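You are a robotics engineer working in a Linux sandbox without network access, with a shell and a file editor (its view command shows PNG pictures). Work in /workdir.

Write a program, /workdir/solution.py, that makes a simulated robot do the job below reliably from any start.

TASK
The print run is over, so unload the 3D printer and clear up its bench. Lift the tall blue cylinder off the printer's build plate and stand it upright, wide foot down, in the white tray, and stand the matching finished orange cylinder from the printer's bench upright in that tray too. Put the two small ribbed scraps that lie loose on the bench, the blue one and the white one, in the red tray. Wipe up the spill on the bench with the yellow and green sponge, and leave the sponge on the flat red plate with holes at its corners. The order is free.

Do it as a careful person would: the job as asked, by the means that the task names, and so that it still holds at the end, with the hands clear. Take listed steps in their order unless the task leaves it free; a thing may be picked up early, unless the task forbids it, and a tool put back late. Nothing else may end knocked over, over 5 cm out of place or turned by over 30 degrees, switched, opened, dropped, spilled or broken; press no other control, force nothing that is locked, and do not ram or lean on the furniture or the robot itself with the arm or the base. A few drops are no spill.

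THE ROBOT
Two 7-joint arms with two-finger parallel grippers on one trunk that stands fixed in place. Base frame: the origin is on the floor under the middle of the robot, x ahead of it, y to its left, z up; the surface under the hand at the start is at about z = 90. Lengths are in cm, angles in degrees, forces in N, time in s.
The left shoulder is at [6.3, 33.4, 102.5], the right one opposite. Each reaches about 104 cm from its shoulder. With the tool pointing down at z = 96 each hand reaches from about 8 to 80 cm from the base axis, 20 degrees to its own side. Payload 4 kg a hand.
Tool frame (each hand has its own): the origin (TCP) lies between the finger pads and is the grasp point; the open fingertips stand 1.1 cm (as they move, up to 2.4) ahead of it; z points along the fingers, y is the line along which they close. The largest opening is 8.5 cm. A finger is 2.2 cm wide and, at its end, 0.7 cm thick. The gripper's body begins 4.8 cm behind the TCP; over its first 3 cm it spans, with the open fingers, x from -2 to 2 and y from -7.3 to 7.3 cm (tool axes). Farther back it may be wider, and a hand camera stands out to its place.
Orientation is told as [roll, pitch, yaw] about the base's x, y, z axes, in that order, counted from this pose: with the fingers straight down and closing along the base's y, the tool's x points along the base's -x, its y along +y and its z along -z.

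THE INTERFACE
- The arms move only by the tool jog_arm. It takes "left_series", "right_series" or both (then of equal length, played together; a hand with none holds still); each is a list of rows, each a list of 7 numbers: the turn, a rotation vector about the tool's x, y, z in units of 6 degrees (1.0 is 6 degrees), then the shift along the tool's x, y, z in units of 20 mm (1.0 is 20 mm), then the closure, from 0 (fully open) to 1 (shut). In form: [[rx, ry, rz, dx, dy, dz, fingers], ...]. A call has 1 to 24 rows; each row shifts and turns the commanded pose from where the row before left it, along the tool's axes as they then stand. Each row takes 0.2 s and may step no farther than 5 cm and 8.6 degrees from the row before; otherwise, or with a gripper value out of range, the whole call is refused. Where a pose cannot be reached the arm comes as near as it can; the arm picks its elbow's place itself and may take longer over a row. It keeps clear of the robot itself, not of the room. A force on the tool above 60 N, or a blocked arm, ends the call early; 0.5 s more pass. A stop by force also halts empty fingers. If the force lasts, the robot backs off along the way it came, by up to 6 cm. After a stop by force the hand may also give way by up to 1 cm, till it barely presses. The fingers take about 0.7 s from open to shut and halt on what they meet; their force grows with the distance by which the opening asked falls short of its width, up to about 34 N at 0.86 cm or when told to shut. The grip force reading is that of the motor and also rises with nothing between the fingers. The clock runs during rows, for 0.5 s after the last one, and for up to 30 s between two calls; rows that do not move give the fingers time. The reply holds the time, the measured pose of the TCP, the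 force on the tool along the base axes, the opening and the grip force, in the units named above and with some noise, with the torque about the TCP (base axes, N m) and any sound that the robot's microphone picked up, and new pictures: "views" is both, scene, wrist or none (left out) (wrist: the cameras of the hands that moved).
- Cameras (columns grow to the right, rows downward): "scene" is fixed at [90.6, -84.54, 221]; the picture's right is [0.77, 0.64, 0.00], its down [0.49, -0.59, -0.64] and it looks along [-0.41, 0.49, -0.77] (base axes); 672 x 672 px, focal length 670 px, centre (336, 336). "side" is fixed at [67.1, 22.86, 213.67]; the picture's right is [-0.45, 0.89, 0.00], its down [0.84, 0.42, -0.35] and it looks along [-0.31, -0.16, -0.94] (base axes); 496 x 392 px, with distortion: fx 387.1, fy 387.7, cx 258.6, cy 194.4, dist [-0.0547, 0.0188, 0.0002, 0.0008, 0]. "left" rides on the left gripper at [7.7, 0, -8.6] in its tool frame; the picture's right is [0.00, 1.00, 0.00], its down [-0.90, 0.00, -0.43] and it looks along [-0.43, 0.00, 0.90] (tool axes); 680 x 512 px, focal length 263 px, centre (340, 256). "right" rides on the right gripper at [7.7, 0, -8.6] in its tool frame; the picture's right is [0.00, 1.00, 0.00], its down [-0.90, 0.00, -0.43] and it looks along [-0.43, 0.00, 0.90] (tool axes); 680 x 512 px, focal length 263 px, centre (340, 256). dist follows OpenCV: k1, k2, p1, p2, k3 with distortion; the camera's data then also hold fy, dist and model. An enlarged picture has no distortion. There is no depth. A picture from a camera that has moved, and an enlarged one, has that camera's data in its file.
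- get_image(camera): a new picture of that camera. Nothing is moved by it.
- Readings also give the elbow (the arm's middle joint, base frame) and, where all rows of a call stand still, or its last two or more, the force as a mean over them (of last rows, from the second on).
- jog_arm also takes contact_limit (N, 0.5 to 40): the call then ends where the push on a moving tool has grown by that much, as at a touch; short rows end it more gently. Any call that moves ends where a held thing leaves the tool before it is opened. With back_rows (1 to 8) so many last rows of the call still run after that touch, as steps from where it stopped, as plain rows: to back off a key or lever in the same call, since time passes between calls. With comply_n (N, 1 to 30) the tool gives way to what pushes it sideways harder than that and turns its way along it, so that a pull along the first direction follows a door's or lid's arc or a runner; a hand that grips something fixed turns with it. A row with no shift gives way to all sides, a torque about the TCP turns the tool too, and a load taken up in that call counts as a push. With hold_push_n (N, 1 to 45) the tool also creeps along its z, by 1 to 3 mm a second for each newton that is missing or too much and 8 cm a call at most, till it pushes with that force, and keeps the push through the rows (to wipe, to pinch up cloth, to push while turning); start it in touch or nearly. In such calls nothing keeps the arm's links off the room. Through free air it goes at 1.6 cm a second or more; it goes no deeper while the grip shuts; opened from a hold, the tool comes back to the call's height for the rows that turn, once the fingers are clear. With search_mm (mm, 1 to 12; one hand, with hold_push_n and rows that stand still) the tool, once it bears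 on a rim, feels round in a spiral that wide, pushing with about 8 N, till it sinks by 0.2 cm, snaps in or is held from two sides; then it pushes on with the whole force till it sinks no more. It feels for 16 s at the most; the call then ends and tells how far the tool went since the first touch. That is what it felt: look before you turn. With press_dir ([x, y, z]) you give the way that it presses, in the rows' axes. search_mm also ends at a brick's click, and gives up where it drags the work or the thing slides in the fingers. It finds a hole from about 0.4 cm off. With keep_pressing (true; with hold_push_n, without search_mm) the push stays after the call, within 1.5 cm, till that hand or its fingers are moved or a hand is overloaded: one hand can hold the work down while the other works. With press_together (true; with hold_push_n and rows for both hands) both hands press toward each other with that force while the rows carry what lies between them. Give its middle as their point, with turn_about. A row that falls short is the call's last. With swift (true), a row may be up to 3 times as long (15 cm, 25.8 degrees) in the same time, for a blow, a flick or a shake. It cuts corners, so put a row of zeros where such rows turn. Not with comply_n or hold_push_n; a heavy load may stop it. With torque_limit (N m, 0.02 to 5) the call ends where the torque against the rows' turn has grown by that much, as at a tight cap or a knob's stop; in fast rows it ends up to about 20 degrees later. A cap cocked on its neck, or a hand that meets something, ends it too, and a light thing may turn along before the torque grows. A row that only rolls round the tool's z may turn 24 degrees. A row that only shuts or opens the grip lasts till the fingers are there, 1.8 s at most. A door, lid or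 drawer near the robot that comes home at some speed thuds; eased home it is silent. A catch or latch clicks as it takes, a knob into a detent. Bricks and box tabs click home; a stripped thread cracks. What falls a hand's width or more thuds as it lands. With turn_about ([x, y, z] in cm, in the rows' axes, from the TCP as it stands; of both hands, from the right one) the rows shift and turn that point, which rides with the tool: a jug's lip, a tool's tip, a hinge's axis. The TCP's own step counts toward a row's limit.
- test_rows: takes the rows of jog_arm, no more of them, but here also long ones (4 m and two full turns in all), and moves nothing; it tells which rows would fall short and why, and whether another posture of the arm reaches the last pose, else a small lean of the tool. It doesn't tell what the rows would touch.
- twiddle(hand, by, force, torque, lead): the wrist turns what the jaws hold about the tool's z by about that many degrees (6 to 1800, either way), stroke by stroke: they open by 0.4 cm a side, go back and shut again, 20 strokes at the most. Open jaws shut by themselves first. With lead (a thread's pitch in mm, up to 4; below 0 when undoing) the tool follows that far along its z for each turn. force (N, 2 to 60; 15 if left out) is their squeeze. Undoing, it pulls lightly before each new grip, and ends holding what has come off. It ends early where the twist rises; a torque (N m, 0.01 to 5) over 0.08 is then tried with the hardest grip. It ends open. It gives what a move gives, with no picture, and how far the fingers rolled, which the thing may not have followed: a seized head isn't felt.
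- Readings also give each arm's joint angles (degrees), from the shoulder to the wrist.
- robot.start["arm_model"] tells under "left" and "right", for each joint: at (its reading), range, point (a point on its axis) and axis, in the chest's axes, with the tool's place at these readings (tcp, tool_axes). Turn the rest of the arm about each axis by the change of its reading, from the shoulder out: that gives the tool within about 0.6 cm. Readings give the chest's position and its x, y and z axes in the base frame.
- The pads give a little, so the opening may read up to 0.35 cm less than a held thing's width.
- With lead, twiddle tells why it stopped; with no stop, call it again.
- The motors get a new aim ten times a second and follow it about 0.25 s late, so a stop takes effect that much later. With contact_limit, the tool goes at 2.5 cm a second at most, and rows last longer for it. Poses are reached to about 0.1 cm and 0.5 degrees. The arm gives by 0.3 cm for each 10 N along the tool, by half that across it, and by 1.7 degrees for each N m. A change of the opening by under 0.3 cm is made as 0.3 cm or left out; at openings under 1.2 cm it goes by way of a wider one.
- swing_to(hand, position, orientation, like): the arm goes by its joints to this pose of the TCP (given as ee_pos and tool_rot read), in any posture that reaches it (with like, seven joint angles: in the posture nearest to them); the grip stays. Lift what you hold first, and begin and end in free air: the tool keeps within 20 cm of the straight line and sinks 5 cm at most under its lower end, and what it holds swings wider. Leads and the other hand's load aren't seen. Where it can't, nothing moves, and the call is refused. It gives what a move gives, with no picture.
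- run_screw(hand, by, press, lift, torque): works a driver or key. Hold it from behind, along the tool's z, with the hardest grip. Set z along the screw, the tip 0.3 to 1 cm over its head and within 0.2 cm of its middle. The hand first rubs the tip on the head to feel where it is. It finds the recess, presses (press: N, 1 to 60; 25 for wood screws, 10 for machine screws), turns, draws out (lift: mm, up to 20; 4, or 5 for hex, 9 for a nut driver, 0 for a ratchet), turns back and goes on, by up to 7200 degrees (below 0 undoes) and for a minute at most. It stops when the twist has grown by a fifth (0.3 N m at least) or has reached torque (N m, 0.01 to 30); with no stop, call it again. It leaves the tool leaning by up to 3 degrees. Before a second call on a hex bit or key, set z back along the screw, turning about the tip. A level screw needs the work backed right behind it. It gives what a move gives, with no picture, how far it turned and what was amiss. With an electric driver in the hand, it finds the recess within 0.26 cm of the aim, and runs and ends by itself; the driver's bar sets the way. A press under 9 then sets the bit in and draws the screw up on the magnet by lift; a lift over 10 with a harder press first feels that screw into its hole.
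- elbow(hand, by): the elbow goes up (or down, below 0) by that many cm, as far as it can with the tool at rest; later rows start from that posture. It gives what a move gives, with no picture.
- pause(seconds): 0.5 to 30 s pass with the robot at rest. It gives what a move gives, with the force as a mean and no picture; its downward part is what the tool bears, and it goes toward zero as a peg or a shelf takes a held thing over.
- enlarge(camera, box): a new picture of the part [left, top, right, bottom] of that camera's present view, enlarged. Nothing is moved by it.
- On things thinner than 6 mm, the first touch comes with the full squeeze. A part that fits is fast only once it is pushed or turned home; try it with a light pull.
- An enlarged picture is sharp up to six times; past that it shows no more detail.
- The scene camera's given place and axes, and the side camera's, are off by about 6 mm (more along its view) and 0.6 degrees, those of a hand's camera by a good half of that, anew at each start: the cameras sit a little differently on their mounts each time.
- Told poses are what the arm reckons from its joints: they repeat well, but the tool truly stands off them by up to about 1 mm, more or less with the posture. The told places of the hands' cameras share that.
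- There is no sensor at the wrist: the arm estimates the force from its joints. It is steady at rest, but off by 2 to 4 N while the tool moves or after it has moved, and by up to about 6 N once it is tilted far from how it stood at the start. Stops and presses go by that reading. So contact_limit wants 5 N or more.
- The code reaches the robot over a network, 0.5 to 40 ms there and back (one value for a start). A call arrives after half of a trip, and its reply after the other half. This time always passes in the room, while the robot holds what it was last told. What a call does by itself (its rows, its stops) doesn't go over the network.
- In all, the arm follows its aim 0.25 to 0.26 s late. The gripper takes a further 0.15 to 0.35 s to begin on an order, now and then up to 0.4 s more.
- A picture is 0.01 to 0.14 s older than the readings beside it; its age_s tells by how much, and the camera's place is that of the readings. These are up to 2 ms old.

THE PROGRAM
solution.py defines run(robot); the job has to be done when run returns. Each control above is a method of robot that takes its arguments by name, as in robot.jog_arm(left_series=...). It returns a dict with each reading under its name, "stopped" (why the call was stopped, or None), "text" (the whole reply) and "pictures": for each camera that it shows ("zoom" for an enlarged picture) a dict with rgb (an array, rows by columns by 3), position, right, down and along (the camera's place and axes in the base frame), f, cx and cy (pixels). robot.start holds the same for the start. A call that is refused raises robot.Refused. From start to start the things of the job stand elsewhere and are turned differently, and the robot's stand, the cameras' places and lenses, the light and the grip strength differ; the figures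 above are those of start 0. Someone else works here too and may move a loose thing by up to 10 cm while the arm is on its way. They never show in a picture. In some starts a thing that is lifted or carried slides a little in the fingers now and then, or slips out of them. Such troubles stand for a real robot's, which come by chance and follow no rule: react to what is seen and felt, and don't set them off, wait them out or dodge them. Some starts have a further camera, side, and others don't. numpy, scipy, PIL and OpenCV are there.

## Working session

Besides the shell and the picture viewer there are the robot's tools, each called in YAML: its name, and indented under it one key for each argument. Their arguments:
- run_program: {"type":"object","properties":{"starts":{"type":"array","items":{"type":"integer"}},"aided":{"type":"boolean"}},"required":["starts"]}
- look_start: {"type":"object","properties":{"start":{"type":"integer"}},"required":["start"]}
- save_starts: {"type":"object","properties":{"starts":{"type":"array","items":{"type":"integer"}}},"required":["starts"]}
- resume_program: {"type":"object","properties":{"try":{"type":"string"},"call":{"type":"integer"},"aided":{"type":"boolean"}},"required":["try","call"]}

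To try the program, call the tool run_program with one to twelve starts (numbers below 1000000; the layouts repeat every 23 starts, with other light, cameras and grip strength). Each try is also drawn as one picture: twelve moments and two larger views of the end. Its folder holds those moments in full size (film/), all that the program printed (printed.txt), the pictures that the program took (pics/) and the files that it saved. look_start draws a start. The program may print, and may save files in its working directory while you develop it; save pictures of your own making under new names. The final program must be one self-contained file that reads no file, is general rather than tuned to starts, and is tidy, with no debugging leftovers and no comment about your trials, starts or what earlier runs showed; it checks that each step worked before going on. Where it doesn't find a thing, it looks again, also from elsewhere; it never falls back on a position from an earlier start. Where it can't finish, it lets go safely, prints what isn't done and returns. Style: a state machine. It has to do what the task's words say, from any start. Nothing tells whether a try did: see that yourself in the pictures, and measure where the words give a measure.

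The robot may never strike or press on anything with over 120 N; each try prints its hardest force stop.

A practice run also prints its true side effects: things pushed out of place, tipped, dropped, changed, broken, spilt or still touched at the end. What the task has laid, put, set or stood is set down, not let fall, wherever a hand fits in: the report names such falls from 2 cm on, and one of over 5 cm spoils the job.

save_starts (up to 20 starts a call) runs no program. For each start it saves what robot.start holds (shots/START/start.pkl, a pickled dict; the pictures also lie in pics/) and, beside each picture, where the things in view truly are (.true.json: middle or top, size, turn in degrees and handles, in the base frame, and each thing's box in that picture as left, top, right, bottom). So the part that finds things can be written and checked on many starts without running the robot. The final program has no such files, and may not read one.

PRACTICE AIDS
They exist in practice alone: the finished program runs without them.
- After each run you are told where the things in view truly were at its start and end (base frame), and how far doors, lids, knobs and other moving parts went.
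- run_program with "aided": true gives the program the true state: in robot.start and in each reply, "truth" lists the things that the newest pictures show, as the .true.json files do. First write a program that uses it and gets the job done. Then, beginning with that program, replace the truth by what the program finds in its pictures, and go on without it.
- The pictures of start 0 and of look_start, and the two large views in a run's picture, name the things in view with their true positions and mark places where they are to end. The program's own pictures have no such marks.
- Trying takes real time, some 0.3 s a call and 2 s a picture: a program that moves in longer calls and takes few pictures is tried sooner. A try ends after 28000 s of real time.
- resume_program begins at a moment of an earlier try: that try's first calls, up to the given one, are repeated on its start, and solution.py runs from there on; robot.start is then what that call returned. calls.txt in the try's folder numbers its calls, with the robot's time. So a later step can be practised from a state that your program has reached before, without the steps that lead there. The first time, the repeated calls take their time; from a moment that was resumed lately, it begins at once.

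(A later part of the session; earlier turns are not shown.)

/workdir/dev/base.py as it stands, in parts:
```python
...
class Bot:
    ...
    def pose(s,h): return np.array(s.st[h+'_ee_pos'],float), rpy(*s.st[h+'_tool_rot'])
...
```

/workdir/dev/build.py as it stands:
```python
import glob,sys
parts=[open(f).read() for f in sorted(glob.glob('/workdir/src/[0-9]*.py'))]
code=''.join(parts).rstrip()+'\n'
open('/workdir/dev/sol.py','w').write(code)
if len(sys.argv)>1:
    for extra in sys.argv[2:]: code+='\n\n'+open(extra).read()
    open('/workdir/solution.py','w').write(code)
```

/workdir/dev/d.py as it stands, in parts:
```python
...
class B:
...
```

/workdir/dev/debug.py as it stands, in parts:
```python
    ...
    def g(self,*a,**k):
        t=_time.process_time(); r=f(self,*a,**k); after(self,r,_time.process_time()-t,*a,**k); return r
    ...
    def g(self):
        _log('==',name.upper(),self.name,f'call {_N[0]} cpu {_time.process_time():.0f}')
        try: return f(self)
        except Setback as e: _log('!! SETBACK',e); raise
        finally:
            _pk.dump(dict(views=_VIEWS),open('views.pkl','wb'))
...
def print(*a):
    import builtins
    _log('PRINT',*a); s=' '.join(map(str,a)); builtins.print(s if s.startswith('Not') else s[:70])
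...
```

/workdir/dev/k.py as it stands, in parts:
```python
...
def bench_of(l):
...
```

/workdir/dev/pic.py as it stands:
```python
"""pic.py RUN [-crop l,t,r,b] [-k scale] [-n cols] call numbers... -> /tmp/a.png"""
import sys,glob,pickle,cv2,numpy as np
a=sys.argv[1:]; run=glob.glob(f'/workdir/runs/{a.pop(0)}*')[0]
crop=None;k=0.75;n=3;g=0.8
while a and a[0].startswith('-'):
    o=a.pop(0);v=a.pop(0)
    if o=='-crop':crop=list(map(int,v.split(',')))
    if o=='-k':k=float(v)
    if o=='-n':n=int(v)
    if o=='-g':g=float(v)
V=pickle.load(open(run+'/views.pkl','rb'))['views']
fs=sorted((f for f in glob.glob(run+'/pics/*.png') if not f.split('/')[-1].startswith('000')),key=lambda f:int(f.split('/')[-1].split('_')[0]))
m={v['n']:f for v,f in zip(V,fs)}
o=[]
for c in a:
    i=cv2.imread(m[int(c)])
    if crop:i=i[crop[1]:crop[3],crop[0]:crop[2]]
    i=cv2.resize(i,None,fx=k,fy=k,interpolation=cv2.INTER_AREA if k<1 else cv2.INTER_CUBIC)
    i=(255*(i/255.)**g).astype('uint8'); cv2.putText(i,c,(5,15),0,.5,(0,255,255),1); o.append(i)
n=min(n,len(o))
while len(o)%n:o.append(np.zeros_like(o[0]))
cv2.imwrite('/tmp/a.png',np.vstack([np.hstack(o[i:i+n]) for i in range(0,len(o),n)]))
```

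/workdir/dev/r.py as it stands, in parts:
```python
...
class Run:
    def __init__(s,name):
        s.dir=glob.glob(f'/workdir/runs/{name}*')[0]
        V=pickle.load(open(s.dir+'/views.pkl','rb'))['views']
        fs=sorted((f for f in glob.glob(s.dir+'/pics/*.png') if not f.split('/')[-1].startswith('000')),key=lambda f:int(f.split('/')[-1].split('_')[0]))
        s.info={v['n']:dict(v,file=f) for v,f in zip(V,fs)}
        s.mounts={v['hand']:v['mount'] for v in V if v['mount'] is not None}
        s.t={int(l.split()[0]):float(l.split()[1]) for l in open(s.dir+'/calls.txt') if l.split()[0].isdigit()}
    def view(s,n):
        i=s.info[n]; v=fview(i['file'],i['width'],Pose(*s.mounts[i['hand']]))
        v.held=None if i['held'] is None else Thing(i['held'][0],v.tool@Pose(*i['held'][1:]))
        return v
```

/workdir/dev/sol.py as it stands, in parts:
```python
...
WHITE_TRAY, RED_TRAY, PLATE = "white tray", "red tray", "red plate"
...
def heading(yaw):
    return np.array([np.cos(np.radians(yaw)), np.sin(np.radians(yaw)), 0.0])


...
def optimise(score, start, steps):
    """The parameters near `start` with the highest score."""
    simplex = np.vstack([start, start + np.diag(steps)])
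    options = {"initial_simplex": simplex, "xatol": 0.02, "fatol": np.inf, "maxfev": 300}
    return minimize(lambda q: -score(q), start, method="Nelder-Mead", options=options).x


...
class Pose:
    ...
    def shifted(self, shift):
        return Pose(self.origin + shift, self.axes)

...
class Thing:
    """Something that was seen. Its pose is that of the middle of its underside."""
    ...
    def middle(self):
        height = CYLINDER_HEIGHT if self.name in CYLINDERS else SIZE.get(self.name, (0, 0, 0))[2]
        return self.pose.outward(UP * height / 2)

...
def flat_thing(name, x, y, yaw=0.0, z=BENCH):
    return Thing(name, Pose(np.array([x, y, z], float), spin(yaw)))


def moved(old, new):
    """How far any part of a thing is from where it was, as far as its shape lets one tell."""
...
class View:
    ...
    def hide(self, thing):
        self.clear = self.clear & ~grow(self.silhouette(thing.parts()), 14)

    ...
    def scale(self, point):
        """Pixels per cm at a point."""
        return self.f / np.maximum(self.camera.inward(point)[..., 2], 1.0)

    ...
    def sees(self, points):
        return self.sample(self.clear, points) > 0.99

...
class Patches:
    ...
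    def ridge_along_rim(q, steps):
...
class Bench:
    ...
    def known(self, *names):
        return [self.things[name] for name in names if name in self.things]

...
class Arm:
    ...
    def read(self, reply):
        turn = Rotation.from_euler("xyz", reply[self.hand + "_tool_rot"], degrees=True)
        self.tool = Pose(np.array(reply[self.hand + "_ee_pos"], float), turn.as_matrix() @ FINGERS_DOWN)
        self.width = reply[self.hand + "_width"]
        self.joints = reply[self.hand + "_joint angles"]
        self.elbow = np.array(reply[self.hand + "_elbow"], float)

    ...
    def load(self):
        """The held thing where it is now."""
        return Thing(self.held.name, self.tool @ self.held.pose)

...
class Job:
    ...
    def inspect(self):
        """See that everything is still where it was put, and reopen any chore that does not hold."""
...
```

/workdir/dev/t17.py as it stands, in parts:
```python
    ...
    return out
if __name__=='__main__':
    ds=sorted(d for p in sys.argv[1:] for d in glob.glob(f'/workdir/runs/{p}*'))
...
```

```bash
cd /workdir && sed -n '/== FIND orange/,/== REACH orange/p' runs/046_start9/log.txt | cut -c1-170; grep -n "def note_moves" -B1 -A32 src/3_finders.py; grep -h "MOVED" runs/0[34]*/log.txt | cut -c1-130 | tail -50
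```

```text
== FIND orange cylinder call 159 cpu 19
 look 162_right [32, -16, 122, 226, 0, 0] w 6.0 j [54, 0, 22, 74, 0, 105, 48]
  find white tray [ 32.5  -13.98  90.  ] yaw 90 | []
 look 165_right [27, -49, 121, 237, 0, 0] w 6.0 j [36, -14, 54, 82, 11, 106, 40]
  MOVED white tray [ 32.5  -13.98  90.  ] yaw 90 -> [ 29.18 -14.41  90.  ] yaw 90
  find orange cylinder [ 30.22 -47.86  90.  ] yaw 0 | [(0.82)]
== REACH orange cylinder call 165 cpu 20
448-
449:    def note_moves(self, view, but):
450-        """Take in bulky things that this view shows to be somewhere else than they were."""
451-        for old in self.known(RED_TRAY, SPONGE, PLATE, WHITE_TRAY, *CYLINDERS):
452-            in_sight = view.sees(old.middle[None])[0] and view.scale(old.middle) > 5
453-            if old.name not in but and in_sight and self.in_work_area(old.middle):
454-                new = self.find(old.name, [view])
455-                if new is not None and 1.5 < np.linalg.norm(new.middle - old.middle) < 16:
456-                    self.things[old.name] = new
457-
458-    def note_ground(self, view):
459-        """Map where the bench is bare, and put blocks around things that are no part of the job."""
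460-        grid = map_points(BENCH)
461-        parts = [part for thing in self.known(*PARTS) for part in thing.parts()]
462-        accounted = grow(view.silhouette(parts + [spill.outline for spill in self.known(SPILL)]), 7)
463-        plain = (view.saturation < 0.2) & (view.value > 0.5)
464-        steep = np.linalg.norm(grid - view.camera.origin, axis=-1) < 1.8 * (view.camera.origin[2] - BENCH)
465-        seen = view.sees(grid) & steep & (view.sample(accounted, grid) < 0.5)
466-        self.bare |= seen & (view.sample(plain, grid) > 0.5)
467-        self.strange |= seen & (view.sample(plain, grid) <= 0.5)
468-        left = self.strange & ~self.bare & self.in_work_area(grid + (4, 0, 0))
469-        fixed = [block for printer in self.known(PRINTER) for block in printer.blocks()]
470-        left &= clearance(grid[..., None, :], fixed + self.covers()) > 2.5
471-        left = cv2.morphologyEx(left.astype(np.uint8), cv2.MORPH_OPEN, disc(1))
472-        outlines = [grid[pixels[:, 1], pixels[:, 0]] for pixels in blobs(left, 6)]
473-        on_bench = grow(self.bare, 2)
474-        self.clutter = [block_around(outline, BENCH + 6.5) for outline, pixels in zip(outlines, blobs(left, 6))
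475-                        if area(outline) < 150 and on_bench[pixels[:, 1], pixels[:, 0]].mean() > 0.3]
476-
477-    def blocks(self, *but):
478-        """Everything that is in the way, apart from the named things."""
479-        blocks = [block for thing in self.things.values() if thing.name not in but for block in thing.blocks()]
480-        own = [thing.pose.origin for thing in self.known(*but)]
481-        clutter = [block for block in self.clutter if all(block.distance(point + 0.5 * UP) > 0 for point in own)]
  MOVED orange cylinder [ 31.23 -49.94  90.  ] yaw 8 -> [ 31.73 -62.26  90.  ] yaw 0
  MOVED orange cylinder [ 31.8  -64.61  90.  ] yaw 90 -> [ 30.92 -59.2   93.05] yaw 94 axis [ 0.07 -0.99 -0.12]
  MOVED white tray [ 32.38 -14.09  90.  ] yaw 89 -> [ 29.24 -14.3   90.  ] yaw 89
  MOVED white tray [ 29.24 -14.3   90.  ] yaw 89 -> [ 32.39 -14.04  90.  ] yaw 90
  MOVED orange cylinder [ 50.75 -32.28  90.  ] yaw 0 -> [ 47.1  -35.95  93.05] yaw 38 axis [-0.79 -0.6  -0.12]
  MOVED orange cylinder [ 35.17 -48.48  90.  ] yaw 0 -> [ 35.02 -46.16  93.05] yaw 95 axis [ 0.09 -0.99 -0.12]
  MOVED white tray [ 26.19 -58.58  90.  ] yaw 153 -> [ 23.01 -56.85  90.  ] yaw 154
  MOVED white tray [ 26.16 -58.48  90.  ] yaw 153 -> [ 22.64 -56.72  90.  ] yaw 154
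  MOVED blue cylinder [40.62 -9.19 90.38] yaw 0 -> [39.52 -3.1  90.38] yaw 0
  MOVED orange cylinder [ 37.1  -38.52  90.  ] yaw 31 -> [ 35.61 -41.12  90.  ] yaw 0
  MOVED white tray [ 32.5  -13.98  90.  ] yaw 90 -> [ 29.18 -14.41  90.  ] yaw 90
```

```bash
cd /workdir && sed -n 1,140p src/3_finders.py
```

```text
# ---------------------------------------------------------------------------- finding things

def fallen_cylinder(name, x, y, yaw, z=BENCH):
    """A cylinder on its side, with its foot at (x, y) and its stem toward `yaw`."""
    slope = np.degrees(np.arctan2(FOOT_RADIUS - STEM_RADIUS, CYLINDER_HEIGHT - CYLINDER_PROFILE[1][0]))
    axes = spin(yaw) @ Rotation.from_euler("y", 90 + slope, degrees=True).as_matrix()
    return Thing(name, Pose(np.array([x, y, z + FOOT_RADIUS]), axes))


class Patches:
    """The patches of one colour in some views, against which silhouettes are matched."""

    def __init__(self, views, colour, hidden_by=()):
        self.layers = []
        for view in views:
            known = view.clear & ~grow(view.silhouette(hidden_by), 3)
            mask = grow(view.colour(colour), 1 if colour == "blue" else 0) & known
            self.layers.append((view, mask, known, (2 * blur(mask, 1.0) - 1) * known))

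    def hearts(self, z, least, most):
        """The places at level z where the colour fills a circle with a radius in that range."""
        for view, mask, _, _ in self.layers:
            for outline in blobs(mask, 40):
                patch = cv2.fillPoly(np.zeros(view.shape, np.uint8), [outline], 1)
                inside = cv2.distanceTransform(np.pad(patch, 1), cv2.DIST_L2, 3)[1:-1, 1:-1]
                pixels = np.argwhere(inside > 0.5 * inside.max())
                points = view.onto(pixels[:, ::-1], z)
                scales = view.scale(points)
                radii = inside[tuple(pixels.T)] / scales * (scales > 0.7 * scales.max())
                if least < radii.max() < most:
                    yield points[radii > 0.9 * radii.max()].mean(0)

    def showing(self, thing):
        """The layers in which the thing is in sight."""
        silhouettes = [layer[0].silhouette(thing.parts()) for layer in self.layers]
        return [layer for layer, silhouette in zip(self.layers, silhouettes)
                if (silhouette & layer[1]).sum() > max(0.1 * silhouette.sum(), 0.3 * (silhouette & layer[2]).sum(), 15)]

    @staticmethod
    def overlap(thing, layers):
        parts = thing.parts()
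        return sum(weights[view.silhouette(parts)].sum() for view, _, _, weights in layers)

    def fit(self, make, start, steps):
        layers = self.showing(make(*start))
        if not layers:
            return make(*start)
        for scale in (1.0, 0.4):
            start = optimise(lambda q: self.overlap(make(*q), layers), np.array(start), np.array(steps) * scale)
        return make(*start)

    def quality(self, thing, least_seen=0.55):
        """From 0 to 1: how well the colour fills the thing's silhouette and stops at its edge."""
        marks = []
        for view, mask, known, _ in self.showing(thing):
            parts = thing.parts()
            silhouette = view.silhouette(parts)
            whole = area(cv2.convexHull(np.vstack(view.hulls(parts)))[:, 0]) if len(parts) == 1 else \
                sum(area(hull) for hull in view.hulls(parts)) * 0.85
            seen = (silhouette & known).sum()
            if seen > least_seen * whole:
                near = grow(silhouette, min(1.5 * view.scale(thing.middle), 20))
                marks.append((mask & silhouette).sum() / (seen + (mask & near & ~silhouette).sum()))
        return float(np.mean(sorted(marks)[-2:])) if marks else 0.0


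def distinct(points, apart):
    kept = []
    for point in points:
        if all(np.linalg.norm(point - other) > apart for other in kept):
            kept.append(point)
    return kept


def best_match(patches, candidates, good_enough, least_seen=0.55):
    marked = [(patches.quality(thing, least_seen), thing) for thing in candidates]
    mark, thing = max(marked, key=lambda pair: pair[0], default=(0, None))
    return thing if mark > good_enough else None


def find_box(name, views, bench):
    """The red tray, the plate or the sponge."""
    hiding = (RED_TRAY, SPONGE) if name == PLATE else ()
    patches = Patches(views, COLOUR_OF[name], [part for thing in bench.known(*hiding) for part in thing.parts()])
    _, width, height = SIZE[name]
    for last in bench.known(name, *((SPONGE,) if name == PLATE else ())):
        floor = bench.floor_at(last.middle, name)
        refitted = patches.fit(lambda x, y, turn: flat_thing(name, x, y, 10 * turn, floor),
                               (*last.pose.origin[:2], last.yaw / 10), (0.6, 0.6, 0.4))
        good_enough, least_seen = (0.68, 0.2) if name == PLATE else (0.8, 0.35)
        if moved(last, refitted) < 3 and best_match(patches, [refitted], good_enough, least_seen):
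            return refitted
    candidates = []
    least_radius = (0.1 if name == PLATE else 0.33) * width
    for heart in distinct(patches.hearts(BENCH + height, least_radius, 0.8 * width), 3):
        if not bench.in_work_area(heart):
            continue
        floor = bench.floor_at(heart, name)

        def make(x, y, turn):
            return flat_thing(name, x, y, 10 * turn, floor)
        layers = patches.showing(make(*heart[:2], 0)) or patches.layers
        turn = max(np.arange(0, 18, 1.5), key=lambda turn: patches.overlap(make(*heart[:2], turn), layers))
        for quarter in (0, 9) if name == RED_TRAY else (0,):
            candidates.append(patches.fit(make, (*heart[:2], turn + quarter), (1.5, 1.5, 1.0)))
    return best_match(patches, candidates, 0.72)


def find_cylinder(name, views, bench):
    """A cylinder, on its foot or on its side; the first guess is that it is as it was."""
    patches = Patches(views, COLOUR_OF[name])

    def standing(point, step):
        floor = bench.floor_at(point, name)
        return patches.fit(lambda x, y: flat_thing(name, x, y, 0, floor), point[:2], (step, step))

    def lying(point, guesses, step):
        floor = bench.floor_at(point, name)

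        def make(x, y, turn):
            return fallen_cylinder(name, x, y, 10 * turn, floor)
        starts = [(*foot[:2], yaw / 10) for foot, yaw in guesses]
        start = max(starts, key=lambda q: patches.overlap(make(*q), patches.layers))
        return patches.fit(make, start, (step, step, 0.8 * step))

    for last in bench.known(name):
        as_it_lay = [(last.pose.origin, bearing(last.pose.axes[:, 2]))]
        refitted = standing(last.middle, 0.6) if last.upright else lying(last.middle, as_it_lay, 0.6)
        near, good_enough = (5, 0.8) if last.upright else (2, 0.72)
        if moved(last, refitted) < near and best_match(patches, [refitted], good_enough, least_seen=0.4):
            return refitted
    hearts = [heart for level in (BENCH, BUILD_PLATE) for heart in distinct(patches.hearts(level + 2, 1.3, 4.5), 3)
              if abs(bench.floor_at(heart, name) - level) < 3 and (level > BENCH or bench.in_work_area(heart))]
    upright = [standing(heart, 1.2) for heart in hearts]
    if any(patches.quality(thing, least_seen=0.2) > 0.72 for thing in upright):
        return best_match(patches, upright, 0.72)
    shifts = [(back * heading(yaw), yaw) for back in (2, 6, 10) for yaw in range(0, 360, 20)]
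    fallen = [lying(heart, [(heart - shift, yaw) for shift, yaw in shifts], 1.2) for heart in hearts]
    return best_match(patches, upright + fallen, 0.65)
```

```bash
cd /workdir && sed -n 140,215p src/3_finders.py; cat dev/r.py; python3 dev/pic.py 046_start9 162 165
```

```text
def rim_points(inset):
    """Points along the four sides of the white tray, so far inside its outer edge."""
    length, width, height = SIZE[WHITE_TRAY]
    along = np.linspace(-1, 1, 14)
    x, y = length / 2 - inset, width / 2 - inset
    return np.array([lattice(along * (length / 2 - 2), [side * y], [height]) for side in (1, -1)]
                    + [lattice([side * x], along * (width / 2 - 2), [height]) for side in (1, -1)])


def find_white_tray(views, bench):
    """The white tray shows by its rim, a pale line between shadows; where it last stood, one corner will do."""
    height = SIZE[WHITE_TRAY][2]
    grid = map_points(BENCH + height)
    pale = [np.minimum(view.grey, 1.5) * (view.saturation < 0.25) for view in views]
    ridges, seen = np.zeros(grid.shape[:2], np.float32), np.zeros(grid.shape[:2], np.float32)
    for view, image in zip(views, pale):
        flat, clear = view.sample(image, grid), view.sees(grid)
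        ridge = cv2.morphologyEx(flat, cv2.MORPH_TOPHAT, disc(2)) * (flat > 0.6)
        ridges += np.minimum(ridge, 0.15) * clear
        seen += clear
    ridges = blur(ridges / np.maximum(seen, 1), 0.8) * bench.in_work_area(grid)
    peaks = []
    for yaw in range(0, 180, 4):
        kernel = np.zeros((61, 61), np.float32)
        corners = lattice((-1, 1), (-1, 1), [0])[[0, 1, 3, 2]] * (np.array(SIZE[WHITE_TRAY]) - TRAY_RIM) / 2
        sixteenths = np.round((corners @ spin(yaw).T)[:, 1::-1] * 32 + 480).astype(np.int32)
        cv2.polylines(kernel, [sixteenths], True, 1.0, shift=4)
        response = cv2.filter2D(ridges, -1, kernel / kernel.sum(), borderType=cv2.BORDER_CONSTANT)
        row, column = np.unravel_index(response.argmax(), response.shape)
        peaks.append((response.max(), MAP_X[row], MAP_Y[column], yaw / 10))
    bands = np.array([rim_points(inset) for inset in (-0.3, TRAY_RIM / 2, TRAY_RIM + 0.3)])

    def ridge_along_rim(q, steps):
        points = flat_thing(WHITE_TRAY, q[0], q[1], 10 * q[2]).pose.outward(bands).reshape(3, -1, 3)
        total = count = 0
        for view, image, clear in steps:
            outer, rim, inner = view.sample(image, points)
            weight = (view.sample(clear, points).min(0) > 0.99) * view.scale(points[1])
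            total, count = total + weight * np.clip(2 * rim - outer - inner, -0.3, 0.6), count + weight
        return total.reshape(4, -1), count.reshape(4, -1)

    layers = [(view, image.astype(np.float32), view.clear.astype(np.float32)) for view, image in zip(views, pale)]
    guesses = [(max(peaks)[1:], 0.5, 3, 0.7)]
    guesses += [((*last.pose.origin[:2], last.yaw / 10), 0.3, 2, 0.87) for last in bench.known(WHITE_TRAY)]
    for start, least_seen, least_sides, least_fit in guesses:
        q = optimise(lambda q: ridge_along_rim(q, layers)[0].sum(), np.array(start), (0.3, 0.3, 0.15))
        total, count = ridge_along_rim(q, layers)
        in_sight, on_rim = count > 0, total > 0.06 * count
        sides = on_rim.sum(1) >= 4
        cornered = sides.sum() >= least_sides and sides[:2].any() and sides[2:].any()
        if cornered and in_sight.mean() >= least_seen and on_rim.sum() >= least_fit * in_sight.sum():
            return flat_thing(WHITE_TRAY, q[0], q[1], 10 * q[2])
    return None


def grown_outline(outline, by):
    spokes = outline - outline.mean(0)
    return outline + by * spokes / np.maximum(np.linalg.norm(spokes, axis=1, keepdims=True), 1e-6)


def local_ground(image, size):
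    """The median of an image, with values from 0 to 1, over a window around each pixel."""
    coarse = np.clip(image * 255, 0, 255).astype(np.uint8)
    return cv2.medianBlur(coarse, int(np.clip(size, 15, 151)) | 1).astype(np.float32) / 255


def tray_floor(view, tray, inset):
    """The pixels that show the tray's floor, short of a strip along the walls."""
    length, width, height = SIZE[tray.name]
    corners = lattice((-1, 1), (-1, 1), [0]) * (length / 2 - inset, width / 2 - inset, 0)
    mouth = lattice((-1, 1), (-1, 1), [1]) * (length / 2 - TRAY_RIM, width / 2 - TRAY_RIM, height)
    return view.silhouette([tray.pose.outward(corners + 0.8 * UP)]) & view.silhouette([tray.pose.outward(mouth)])


"""replay views of a run: from r import *; R=Run('009'); v=R.view(175)"""
from d import *
import glob,pickle
class Run:
    def __init__(s,name):
        s.dir=glob.glob(f'/workdir/runs/{name}*')[0]
        V=pickle.load(open(s.dir+'/views.pkl','rb'))['views']
        fs=sorted((f for f in glob.glob(s.dir+'/pics/*.png') if not f.split('/')[-1].startswith('000')),key=lambda f:int(f.split('/')[-1].split('_')[0]))
        s.info={v['n']:dict(v,file=f) for v,f in zip(V,fs)}
        s.mounts={v['hand']:v['mount'] for v in V if v['mount'] is not None}
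        s.t={int(l.split()[0]):float(l.split()[1]) for l in open(s.dir+'/calls.txt') if l.split()[0].isdigit()}
    def view(s,n):
        i=s.info[n]; v=fview(i['file'],i['width'],Pose(*s.mounts[i['hand']]))
        v.held=None if i['held'] is None else Thing(i['held'][0],v.tool@Pose(*i['held'][1:]))
        return v
```

View /tmp/a.png

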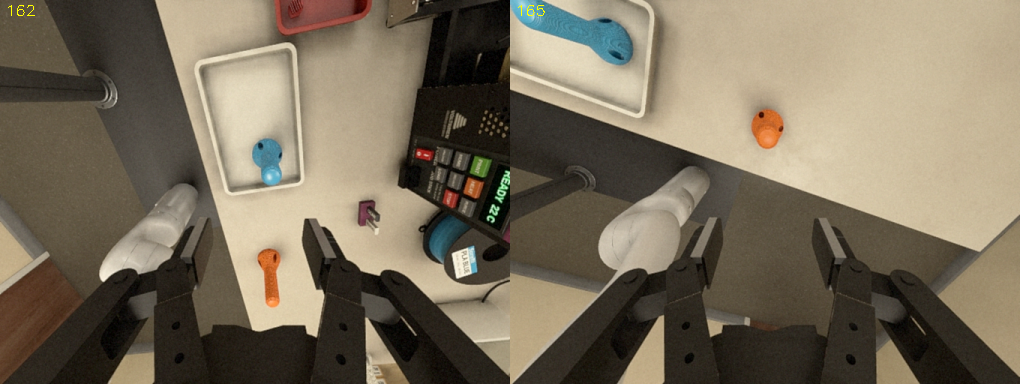

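```bash
cd /workdir && cat dev/k.py dev/d.py | head -80; nproc; ls runs | grep -E "^04[0-6]" | wc -l
```

```text
"""kinematic mock for planning tests"""
from d import *
START=pickle.load(open('/workdir/shots/0/start.pkl','rb'))
class FakeRobot:
    class Refused(Exception): pass
    start=START
def bench_of(l):
    b=Bench(); T=TRUTH[l]; c=T['blue cylinder']['centre']
    b.things[PRINTER]=flat_thing(PRINTER,c[0],c[1],0,0)
    for n,k in TN.items():
        if k not in T: continue
        t=T[k]; y=t.get('yaw') or 0
        if n==SPONGE:
            cc=np.array(t['corners']); y=bearing(cc[1]-cc[0]) if np.linalg.norm((cc[1]-cc[0])[:2])>7.5 else bearing(cc[2]-cc[1])
        b.things[n]=flat_thing(n,*t['centre'][:2],y,BUILD_PLATE if n==BLUE_CYLINDER else BENCH)
        if n in SCRAPS: b.things[n].outline=b.things[n].pose.outward(ring(1,0.5,8)*(1.35,1.05,1))
    b.things[SPILL]=flat_thing(SPILL,c[0]-54.3,c[1]+5.3); b.things[SPILL].outline=b.things[SPILL].pose.outward(ring(3.8,0))
    b.clutter=[Block(np.array([c[0]+x,c[1]+y]),0,h,90,96.5,.2) for x,y,h in ((-28.3,-40.2,(3,1.5)),(-26.8,24.8,(1.2,1.2)),(-31.3,30.8,(1.8,1.8)),(-27,58,(4,5.4)))]
    g=map_points(BENCH); b.bare=(g[...,0]>c[0]-63)&(g[...,0]<c[0]-21)
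    return b
def job_of(l):
    j=Job.__new__(Job); j.arms=[Arm(FakeRobot,h) for h in ('right','left')]; j.bench=bench_of(l)
    j.arm,j.name,j.plan=j.arms[0],None,None; j.done,j.slipped,j.tries=set(),set(),Counter(); j.wiped=False
    for a in j.arms: put(a,a.pose_of(np.array([23,a.side*58,124,100,0,0.])))
    return j
def put(a,pose):
    a.tool=pose; a.joints=list(a.joints); a.joints[6]=a.side*(180-a.stance(pose)[3])
    reach=a.wrist(pose)-a.shoulder; span=np.linalg.norm(reach); n=unit(np.cross(UP,reach)); al=(UPPER_ARM**2-FOREARM**2+span**2)/(2*span)
    a.elbow=a.shoulder+(al*reach+np.sqrt(max(0,UPPER_ARM**2-al**2))*np.cross(reach,n))/span
ROWS=[0]
def _move(a,poses,**k):
    for p in poses:
        t=np.linalg.norm(turn_between(a.tool.axes,p.axes)); d=np.linalg.norm(p.origin-a.tool.origin)
        assert t<8.5 and d<4.9,(t,d)
        put(a,p); ROWS[0]+=1
Arm.move=_move; Arm.raise_elbow=lambda a:None; Arm.reaches=lambda a,p,o:True
def _f(a,o): a.width=max(o,3.0)
Arm.fingers=_f
import sys,pickle,json,glob,time; sys.path.insert(0,'/workdir/dev')
exec(open('/workdir/dev/build.py').read().split('if len')[0])
from sol import *
import sol
from u import load
np.set_printoptions(precision=2,suppress=True,linewidth=170)
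TRUTH=pickle.load(open('/workdir/dev/truth.pkl','rb'))
_s,_c=np.sin(np.radians(25.53)),np.cos(np.radians(25.53))
CAM=Pose(np.array([7.7,0,-8.6]),np.column_stack([[0,1,0],[-_c,0,-_s],[-_s,0,_c]]))
def tool_of(p):
    A=np.column_stack([p['right'],p['down'],p['along']]); R=A@CAM.axes.T
    return Pose(np.array(p['position'])-R@CAM.origin,R)
def fview(f,width=8.52,mount=None):
    p=load(f); return View(p,tool_of(p),width,mount)
def sviews(i):
    s=pickle.load(open(f'/workdir/shots/{i}/start.pkl','rb')); out=[]
    for h in ('left','right'):
        R=Rotation.from_euler('xyz',s[h+'_tool_rot'],degrees=True).as_matrix()@FINGERS_DOWN
        v=View(s['pictures'][h],Pose(np.array(s[h+'_ee_pos']),R),s[h+'_width']); out.append(v)
    return out
TN={BLUE_CYLINDER:'blue cylinder',ORANGE_CYLINDER:'printed cylinder',WHITE_TRAY:'finished parts tray',RED_TRAY:'scrap tray',PLATE:'printed base plate',SPONGE:'sponge',BLUE_SCRAP:'blue scrap',WHITE_SCRAP:'white scrap'}
def err(t,lay):
    T=TRUTH[lay%23][TN[t.name]]; e=t.pose.origin[:2]-T['centre'][:2]
    y=T.get('yaw')
    if t.name==SPONGE:
        c=np.array(T['corners']); y=bearing(c[1]-c[0]) if np.linalg.norm((c[1]-c[0])[:2])>7.5 else bearing(c[2]-c[1])
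    return np.r_[e,0 if t.name in CYLINDERS else (t.yaw-y+90)%180-90]
class B:
    def __init__(s,l): s.t={}; s.p=TRUTH[l%23]['blue cylinder']['centre']
    def known(s,*n): return [s.t[k] for k in n if s.t.get(k)]
    def in_work_area(s,p): return (p[...,0]<s.p[0]-19)&(p[...,0]>8)
    def floor_at(s,p,n): return 99.3 if np.abs(p[:2]-s.p[:2]).max()<8 else 90.
def cal_sviews(i):
    vs=sviews(i)
    for v in vs:
        e=mount_error([v])
        if np.abs(e.origin).max()<1.0: v.correct(e)
    return vs
2
38
```

```bash
cd /workdir/dev && cat > wt.py <<'E'
from r import *
from k import bench_of
import inspect,re,collections,multiprocessing as mp
src=inspect.getsource(sol.find_white_tray)
def variant(*subs):
    s=src
    for a,b in subs:
        assert a in s,a; s=s.replace(a,b)
    ns=dict(vars(sol)); exec(s,ns); return ns['find_white_tray']
V={'v0':variant(),
   'v1':variant(('np.clip(2 * rim - outer - inner, -0.3, 0.6)','np.clip(2 * rim - outer - inner, -0.3, 0.6) * (rim > np.maximum(outer, inner) - 0.0)')),
   'v2':variant(('np.clip(2 * rim - outer - inner, -0.3, 0.6)','np.clip(2 * rim - outer - inner, -0.3, 0.6) * (outer > 0.5)')),
   'v3':variant(('guesses += [','guesses[:0] = [')),
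}
def one(d):
    name=d.split('/')[-1]; lay=int(name.split('start')[1])%23
    if name=='045_start327': return collections.Counter(),[]
    R=Run(name+'/..//'+name) if 0 else Run.__new__(Run); 
    import glob as g
    _g=g.glob; g.glob=lambda p: [d] if p.endswith(name+'*') else _g(p)
    R.__init__(name); g.glob=_g
    b=bench_of(lay); true=b.things[WHITE_TRAY]; C=collections.Counter(); bad=[]; rng=np.random.default_rng(lay)
    for n in R.info:
        if n<22: continue
        v=R.view(n)
        if not (v.sees(true.middle[None])[0] and v.scale(true.middle)>5): continue
        if v.held is not None: v.hide(v.held)
        sh=rng.uniform(3,9)*heading(rng.uniform(0,360))
        for case,last in (('still',true),('moved',Thing(true.name,true.pose.shifted(sh)))):
            b.things[WHITE_TRAY]=last
            for k,f in V.items():
                t=f([v],b); r='none' if t is None else 'ok' if moved(true,t)<1.3 else 'WRONG'
                C[case,k,r]+=1
                if r=='WRONG': bad.append((name,n,case,k,round(moved(true,t),1)))
    return C,bad
if __name__=='__main__':
    ds=sorted(glob.glob('/workdir/runs/04[456]_*'))
    C=collections.Counter(); B=[]
    with mp.Pool(2) as p:
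        for c,b in p.imap_unordered(one,ds): C+=c; B+=b
    for k in sorted(C): print(k,C[k])
    for b in B[:60]: print(b)
E
time OMP_NUM_THREADS=1 timeout 570 python3 wt.py
```

```text
('moved', 'v0', 'WRONG') 5
('moved', 'v0', 'none') 103
('moved', 'v0', 'ok') 328
('moved', 'v1', 'WRONG') 3
('moved', 'v1', 'none') 107
('moved', 'v1', 'ok') 326
('moved', 'v2', 'WRONG') 3
('moved', 'v2', 'none') 118
('moved', 'v2', 'ok') 315
('moved', 'v3', 'WRONG') 7
('moved', 'v3', 'none') 103
('moved', 'v3', 'ok') 326
('still', 'v0', 'WRONG') 4
('still', 'v0', 'none') 29
('still', 'v0', 'ok') 403
('still', 'v1', 'WRONG') 3
('still', 'v1', 'none') 34
('still', 'v1', 'ok') 399
('still', 'v2', 'WRONG') 3
('still', 'v2', 'none') 46
('still', 'v2', 'ok') 387
('still', 'v3', 'WRONG') 3
('still', 'v3', 'none') 29
('still', 'v3', 'ok') 404
('044_start318', 176, 'moved', 'v3', 9.3)
('044_start318', 188, 'still', 'v0', 3.8)
('044_start318', 188, 'still', 'v2', 3.4)
('044_start318', 188, 'still', 'v3', 3.8)
('044_start318', 188, 'moved', 'v0', 3.8)
('044_start318', 188, 'moved', 'v2', 3.4)
('044_start318', 188, 'moved', 'v3', 3.8)
('044_start325', 56, 'moved', 'v3', 3.6)
('044_start341', 216, 'still', 'v0', 3.4)
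('044_start341', 216, 'still', 'v1', 3.6)
('044_start341', 216, 'still', 'v2', 2.5)
('044_start341', 216, 'still', 'v3', 3.4)
('044_start341', 216, 'moved', 'v0', 3.4)
('044_start341', 216, 'moved', 'v1', 3.6)
('044_start341', 216, 'moved', 'v2', 2.5)
('044_start341', 216, 'moved', 'v3', 3.4)
('044_start364', 208, 'still', 'v0', 3.7)
('044_start364', 208, 'still', 'v1', 3.5)
('044_start364', 208, 'still', 'v2', 3.9)
('044_start364', 208, 'still', 'v3', 3.7)
('044_start364', 208, 'moved', 'v0', 3.7)
('044_start364', 208, 'moved', 'v1', 3.5)
('044_start364', 208, 'moved', 'v2', 3.9)
('044_start364', 208, 'moved', 'v3', 3.7)
('046_start107', 194, 'moved', 'v0', 2.8)
('046_start107', 194, 'moved', 'v3', 2.8)
('046_start9', 165, 'still', 'v0', 3.2)
('046_start9', 165, 'still', 'v1', 3.1)
('046_start9', 165, 'moved', 'v0', 3.2)
('046_start9', 165, 'moved', 'v1', 3.1)
('046_start9', 165, 'moved', 'v3', 3.2)
real	4m40.045s
user	9m2.898s
sys	0m0.878s
```

```bash
cd /workdir && for p in "044_start318 188" "044_start341 216" "044_start364 208"; do set -- $p; grep -B3 -A4 "look $2" runs/$1/log.txt | cut -c1-150; echo; python3 dev/pic.py $1 $2; cp /tmp/a.png /tmp/w_$2.png; done; python3 -c "
from PIL import Image
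ims=[Image.open(f'/tmp/w_{n}.png') for n in (188,216,208)]
W=sum(i.width for i in ims); o=Image.new('RGB',(W,ims[0].height)); x=0
for i in ims: o.paste(i,(x,0)); x+=i.width
o.save('/tmp/a.png'); print(o.size)"
```

```text
  INWARD [ 18.2  -85.12 102.1 ] [ 25.28 -85.12 102.1 ]
== CARRY orange cylinder call 185 cpu 17
  place ([21.1, -56.0, 100.9, 217.2, -0.1, 0.0], 2.67, 0.0) 0.1s
 look 188_right [21, -56, 107, 217, 0, 0] w 3.08 j [-26, -6, 28, 106, 3, 79, 33]
  in hand (array([0., 0., 0.]), array([0., 0., 0.])) [0.93, 0.98]
  find white tray [ 22.37 -56.99  90.  ] yaw 153 | [(0.93), (0.98)]
== CARRY orange cylinder call 188 cpu 17
  place ([17.4, -54.5, 100.9, 212.7, -0.1, 0.0], 2.66, 0.0) 0.1s

  find white tray [ 26.19 -58.58  90.  ] yaw 153 | []
  find blue cylinder [ 32.11 -59.68  90.38] yaw 0 | [(0.9)]
  find orange cylinder [ 21.24 -55.99  90.38] yaw 0 | [(0.84)]
 look 216_right [39, -35, 117, 244, 0, 0] w 6.0 j [-11, 3, -7, 81, 0, 96, 64]
  MOVED white tray [ 26.19 -58.58  90.  ] yaw 153 -> [ 23.01 -56.85  90.  ] yaw 154
  find red tray [ 41.04 -32.44  90.  ] yaw 160 | [(0.92)]
  clutter now [([52.0, -12.0], [1.0, 1.0]), ([50.0, -76.0], [2.0, 2.0]), ([51.0, 56.0], [8.0, 4.0]), ([51.0, 19.0], [3.0, 5.0]), ([10.0, -46.0], [3.0,
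  litter [([43.6, -37.3], [1.6, 0.8]), ([40.6, -33.5], [1.3, 1.6]), ([41.8, -28.4], [1.4, 0.9])]

  find white tray [ 26.16 -58.48  90.  ] yaw 153 | []
  find orange cylinder [ 21.3  -56.14  90.38] yaw 0 | [(0.8), (0.8), (0.8)]
  find blue cylinder [ 31.78 -59.68  90.38] yaw 0 | [(0.92)]
 look 208_right [39, -36, 117, 243, 0, 0] w 6.08 j [-4, 3, 0, 82, 0, 96, 64]
  MOVED white tray [ 26.16 -58.48  90.  ] yaw 153 -> [ 22.64 -56.72  90.  ] yaw 154
  find red tray [ 40.98 -32.49  90.  ] yaw 160 | [(0.92)]
  clutter now [([50.0, -78.0], [3.0, 1.0]), ([52.0, 56.0], [8.0, 4.0]), ([51.0, 19.0], [3.0, 5.0]), ([10.0, -45.0], [2.0, 1.0]), ([10.0, -71.0], [11.0
  litter [([43.9, -37.2], [1.4, 0.8]), ([40.6, -33.7], [1.2, 1.6]), ([44.5, -31.8], [0.4, 0.8]), ([41.6, -29.0], [0.9, 0.6])]

(1530, 384)
```

View /tmp/a.png

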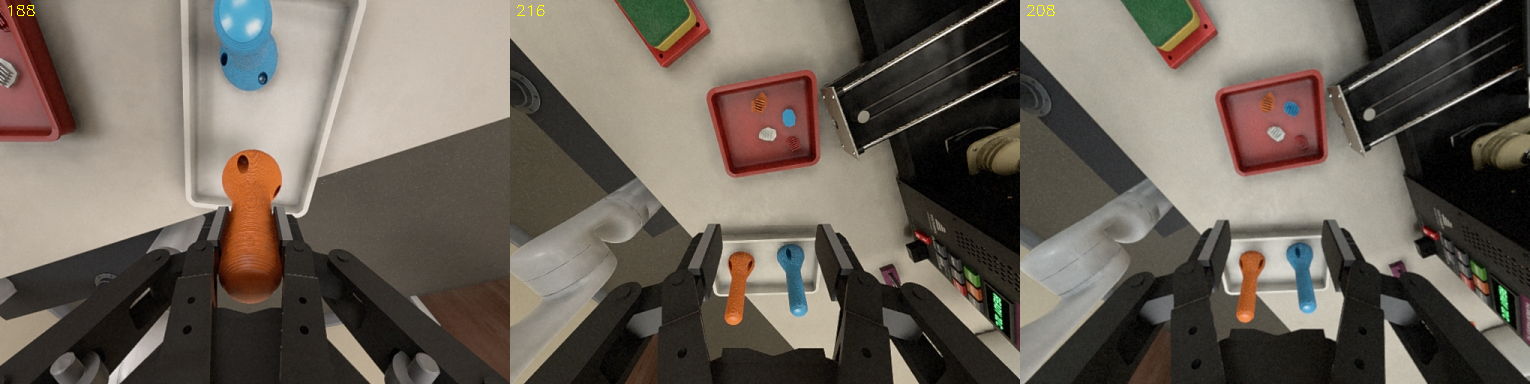

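```bash
cd /workdir/dev && python3 - <<'E'
import re
s=open('wt.py').read()
a=s.index("V={"); b=s.index("def one")
new='''OLD=src[src.index("    guesses = [(max(peaks)"):]
NEW=\'\'\'    fits = []
    guesses = [(max(peaks)[1:], 0.5, 3, 0.7)]
    guesses += [((*last.pose.origin[:2], last.yaw / 10), 0.3, 2, 0.87) for last in bench.known(WHITE_TRAY)]
    for start, least_seen, least_sides, least_fit in guesses:
        q = optimise(lambda q: ridge_along_rim(q, layers)[0].sum(), np.array(start), (0.3, 0.3, 0.15))
        total, count = ridge_along_rim(q, layers)
        in_sight, on_rim = count > 0, total > 0.06 * count
        sides = on_rim.sum(1) >= 4
        cornered = sides.sum() >= least_sides and sides[:2].any() and sides[2:].any()
        fits.append((flat_thing(WHITE_TRAY, q[0], q[1], 10 * q[2]), bool(cornered), in_sight.mean(), on_rim.sum()/max(in_sight.sum(),1), on_rim.sum(1), in_sight.sum(1)))
    return fits
\'\'\'
F=variant((OLD,NEW))
'''
s=s[:a]+new+s[b:]
a=s.index("            for k,f in V.items():"); b=s.index("    return C,bad")
s=s[:a]+"            bad.append((name,n,case,[(moved(true,t),moved(last,t),*x) for t,*x in F([v],b)]))\n"+s[b:]
a=s.index("    for k in sorted(C)")
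s=s[:a]+"    pickle.dump(B,open('/workdir/dev/wt.pkl','wb'))\n"
s=s.replace("04[456]_*","0[34][456789]_*")
open('wt2.py','w').write(s)
E
time OMP_NUM_THREADS=1 timeout 570 python3 wt2.py; python3 - <<'E'
import pickle,numpy as np
B=pickle.load(open('/workdir/dev/wt.pkl','rb')); print(len(B))
for name,n,case,(p,o) in B:
    pok=p[2] and p[3]>=0.5 and p[4]>=0.7; ook=o[2] and o[3]>=0.3 and o[4]>=0.87
    r=p if pok else o if ook else None
    if r is not None and r[0]>1.3: print(name,n,case,'PEAK' if pok else 'OLD',[ (round(x[0],1),x[2],round(x[3],2),round(x[4],2),x[5].tolist(),x[6].tolist()) for x in (p,o)])
E
```

```text
1568
039_start318 202 still PEAK [(1.9, True, np.float64(0.59), np.float64(0.97), [13, 13, 0, 6], [13, 14, 0, 6]), (0.4, False, np.float64(0.5), np.float64(1.0), [14, 13, 1, 0], [14, 13, 1, 0])]
039_start318 202 moved PEAK [(1.9, True, np.float64(0.59), np.float64(0.97), [13, 13, 0, 6], [13, 14, 0, 6]), (7.1, False, np.float64(0.41), np.float64(0.83), [10, 9, 0, 0], [10, 9, 4, 0])]
044_start318 188 still PEAK [(3.8, True, np.float64(0.71), np.float64(0.78), [12, 13, 0, 6], [12, 14, 0, 14]), (0.6, False, np.float64(0.5), np.float64(1.0), [14, 13, 1, 0], [14, 13, 1, 0])]
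044_start318 188 moved PEAK [(3.8, True, np.float64(0.71), np.float64(0.78), [12, 13, 0, 6], [12, 14, 0, 14]), (7.1, False, np.float64(0.62), np.float64(0.14), [1, 1, 0, 3], [14, 7, 4, 10])]
044_start341 216 still PEAK [(3.4, True, np.float64(0.66), np.float64(0.76), [7, 10, 0, 11], [13, 10, 0, 14]), (0.6, False, np.float64(0.45), np.float64(0.84), [10, 11, 0, 0], [14, 11, 0, 0])]
044_start341 216 moved PEAK [(3.4, True, np.float64(0.66), np.float64(0.76), [7, 10, 0, 11], [13, 10, 0, 14]), (4.1, True, np.float64(0.62), np.float64(0.37), [2, 5, 6, 0], [13, 11, 11, 0])]
044_start364 208 still PEAK [(3.7, True, np.float64(0.61), np.float64(0.82), [8, 10, 0, 10], [13, 10, 0, 11]), (0.1, False, np.float64(0.46), np.float64(0.81), [9, 11, 1, 0], [14, 11, 1, 0])]
044_start364 208 moved PEAK [(3.7, True, np.float64(0.61), np.float64(0.82), [8, 10, 0, 10], [13, 10, 0, 11]), (7.4, False, np.float64(0.66), np.float64(0.08), [2, 1, 0, 0], [14, 9, 0, 14])]
046_start107 194 moved OLD [(0.4, False, np.float64(0.38), np.float64(1.0), [14, 0, 7, 0], [14, 0, 7, 0]), (2.8, True, np.float64(0.38), np.float64(1.0), [13, 0, 8, 0], [13, 0, 8, 0])]
046_start9 165 still PEAK [(3.2, True, np.float64(0.57), np.float64(0.94), [13, 5, 0, 12], [13, 5, 0, 14]), (0.3, True, np.float64(0.48), np.float64(1.0), [0, 13, 14, 0], [0, 13, 14, 0])]
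046_start9 165 moved PEAK [(3.2, True, np.float64(0.57), np.float64(0.94), [13, 5, 0, 12], [13, 5, 0, 14]), (4.7, False, np.float64(0.57), np.float64(0.44), [2, 12, 0, 0], [3, 14, 14, 1])]
real	2m36.314s
user	5m3.927s
sys	0m1.392s
```

```bash
cd /workdir/dev && python3 - <<'E'
import pickle,numpy as np,collections
B=pickle.load(open('/workdir/dev/wt.pkl','rb'))
def pk(p,f=0.7): return p[2] and p[3]>=0.5 and p[4]>=f
def ok(o): return o[2] and o[3]>=0.3 and o[4]>=0.87
def r0(p,o): return p if pk(p) else o if ok(o) else None
def r1(p,o): return p if pk(p,0.85) else o if ok(o) else None
def r2(p,o):
    c=[x for x,g in ((o,ok(o)),(p,pk(p,0.85))) if g]
    return max(c,key=lambda x:x[4]) if c else None
def r3(p,o):
    # the peak must do better than the old place
    if ok(o) and o[4]>=p[4]: return o
    if pk(p) and (p[4]>o[4]+0.05 or o[3]<0.3): return p
    return o if ok(o) else None
def r4(p,o):
    if pk(p) and p[4]>o[4]+0.05: return p
    return o if ok(o) else None
def r5(p,o):
    x=p if p[4]>o[4]+0.05 else o
    return x if (x[2] and x[3]>=0.3 and x[4]>=0.87) or (x[2] and x[3]>=.5 and x[4]>=.7 and (x[5]>=4).sum()>=3) else None
for f in (r0,r1,r2,r3,r4,r5):
    C=collections.Counter()
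    for name,n,case,(p,o) in B:
        r=f(p,o); C[case,'none' if r is None else 'ok' if r[0]<1.3 else 'WRONG']+=1
    print(f.__name__,sorted(C.items()))
sh=[p[4] for name,n,case,(p,o) in B if case=='still' and pk(p) and p[0]<1.3]
print(np.percentile(sh,[0,1,2,5,10,50]))
E
```

```text
r0 [(('moved', 'WRONG'), 6), (('moved', 'none'), 193), (('moved', 'ok'), 585), (('still', 'WRONG'), 5), (('still', 'none'), 70), (('still', 'ok'), 709)]
r1 [(('moved', 'WRONG'), 3), (('moved', 'none'), 196), (('moved', 'ok'), 585), (('still', 'WRONG'), 2), (('still', 'none'), 73), (('still', 'ok'), 709)]
r2 [(('moved', 'WRONG'), 3), (('moved', 'none'), 196), (('moved', 'ok'), 585), (('still', 'WRONG'), 1), (('still', 'none'), 73), (('still', 'ok'), 710)]
r3 [(('moved', 'WRONG'), 6), (('moved', 'none'), 193), (('moved', 'ok'), 585), (('still', 'none'), 77), (('still', 'ok'), 707)]
r4 [(('moved', 'WRONG'), 6), (('moved', 'none'), 193), (('moved', 'ok'), 585), (('still', 'none'), 77), (('still', 'ok'), 707)]
r5 [(('moved', 'WRONG'), 7), (('moved', 'none'), 156), (('moved', 'ok'), 621), (('still', 'none'), 74), (('still', 'ok'), 710)]
[0.85714286 0.88293164 0.89130435 0.90941558 0.92857143 1.        ]
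```

```bash
cd /workdir/dev && python3 - <<'E'
s=open('wt2.py').read()
a=s.index("    for n in R.info:"); b=s.index("    return C,bad")
s=s[:a]+'''    vs=[R.view(n) for n in list(R.info)[:6]]; b.things.pop(WHITE_TRAY)
    bad.append((name,[(moved(true,t),*x) for t,*x in F(vs,b)]))
'''+s[b:]
s=s.replace("pickle.dump(B,open('/workdir/dev/wt.pkl','wb'))","print(sorted((round(float(x[1][0][3]),2),round(x[1][0][0],1),x[0]) for x in B)[:12],len(B))")
open('wt3.py','w').write(s)
E
time OMP_NUM_THREADS=1 timeout 570 python3 wt3.py
```

```text
multiprocessing.pool.RemoteTraceback: 
"""
Traceback (most recent call last):
  File "/workdir/dev/wt3.py", line 33, in one
    bad.append((name,[(moved(true,t),*x) for t,*x in F(vs,b)]))
                                                     ~^^^^^^
  File "<string>", line 38, in find_white_tray
  File "/workdir/dev/sol.py", line 122, in optimise
    return minimize(lambda q: -score(q), start, method="Nelder-Mead", options=options).x
           ~~~~~~~~^^^^^^^^^^^^^^^^^^^^^^^^^^^^^^^^^^^^^^^^^^^^^^^^^^^^^^^^^^^^^^^^^^^
  File "/workdir/dev/sol.py", line 122, in <lambda>
    return minimize(lambda q: -score(q), start, method="Nelder-Mead", options=options).x
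                               ~~~~~^^^
  File "<string>", line 38, in <lambda>
  File "<string>", line 31, in ridge_along_rim
AttributeError: 'int' object has no attribute 'reshape'
"""

The above exception was the direct cause of the following exception:

Traceback (most recent call last):
  File "/workdir/dev/wt3.py", line 39, in <module>
    for c,b in p.imap_unordered(one,ds): C+=c; B+=b
               ~~~~~~~~~~~~~~~~^^^^^^^^
AttributeError: 'int' object has no attribute 'reshape'

real	0m0.499s
user	0m0.560s
sys	0m0.070s
```

```bash
cd /workdir/dev && sed -i "s/    vs=\[R.view(n) for n in list(R.info)\[:6\]\]/    if len(R.info)<30: return C,[]\n    vs=[R.view(n) for n in list(R.info)[:6]]/" wt3.py && time OMP_NUM_THREADS=1 timeout 570 python3 wt3.py
```

```text
multiprocessing.pool.RemoteTraceback: 
"""
Traceback (most recent call last):
  File "/workdir/dev/wt3.py", line 33, in one
    vs=[R.view(n) for n in list(R.info)[:6]]; b.things.pop(WHITE_TRAY)
        ~~~~~~^^^
  File "/workdir/dev/r.py", line 13, in view
    i=s.info[n]; v=fview(i['file'],i['width'],Pose(*s.mounts[i['hand']]))
                                                    ~~~~~~~~^^^^^^^^^^^
KeyError: 'left'
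"""

The above exception was the direct cause of the following exception:

Traceback (most recent call last):
  File "/workdir/dev/wt3.py", line 40, in <module>
    for c,b in p.imap_unordered(one,ds): C+=c; B+=b
               ~~~~~~~~~~~~~~~~^^^^^^^^
KeyError: 'left'

real	0m4.465s
user	0m7.976s
sys	0m0.296s
```

```bash
cd /workdir/dev && sed -i "s/    if len(R.info)<30: return C,\[\]/    if len(R.info)<30 or len(R.mounts)<2 or min(R.info)>6: return C,[]/" wt3.py && time OMP_NUM_THREADS=1 timeout 570 python3 wt3.py
```

```text
[(1.0, 0.0, '044_start360'), (1.0, 0.1, '038_start300'), (1.0, 0.1, '038_start303'), (1.0, 0.1, '039_start317'), (1.0, 0.1, '039_start319'), (1.0, 0.1, '039_start323'), (1.0, 0.1, '044_start337'), (1.0, 0.1, '044_start348'), (1.0, 0.1, '044_start362'), (1.0, 0.1, '045_start334'), (1.0, 0.2, '038_start304'), (1.0, 0.2, '038_start305')] 55
real	0m9.590s
user	0m17.760s
sys	0m0.508s
```

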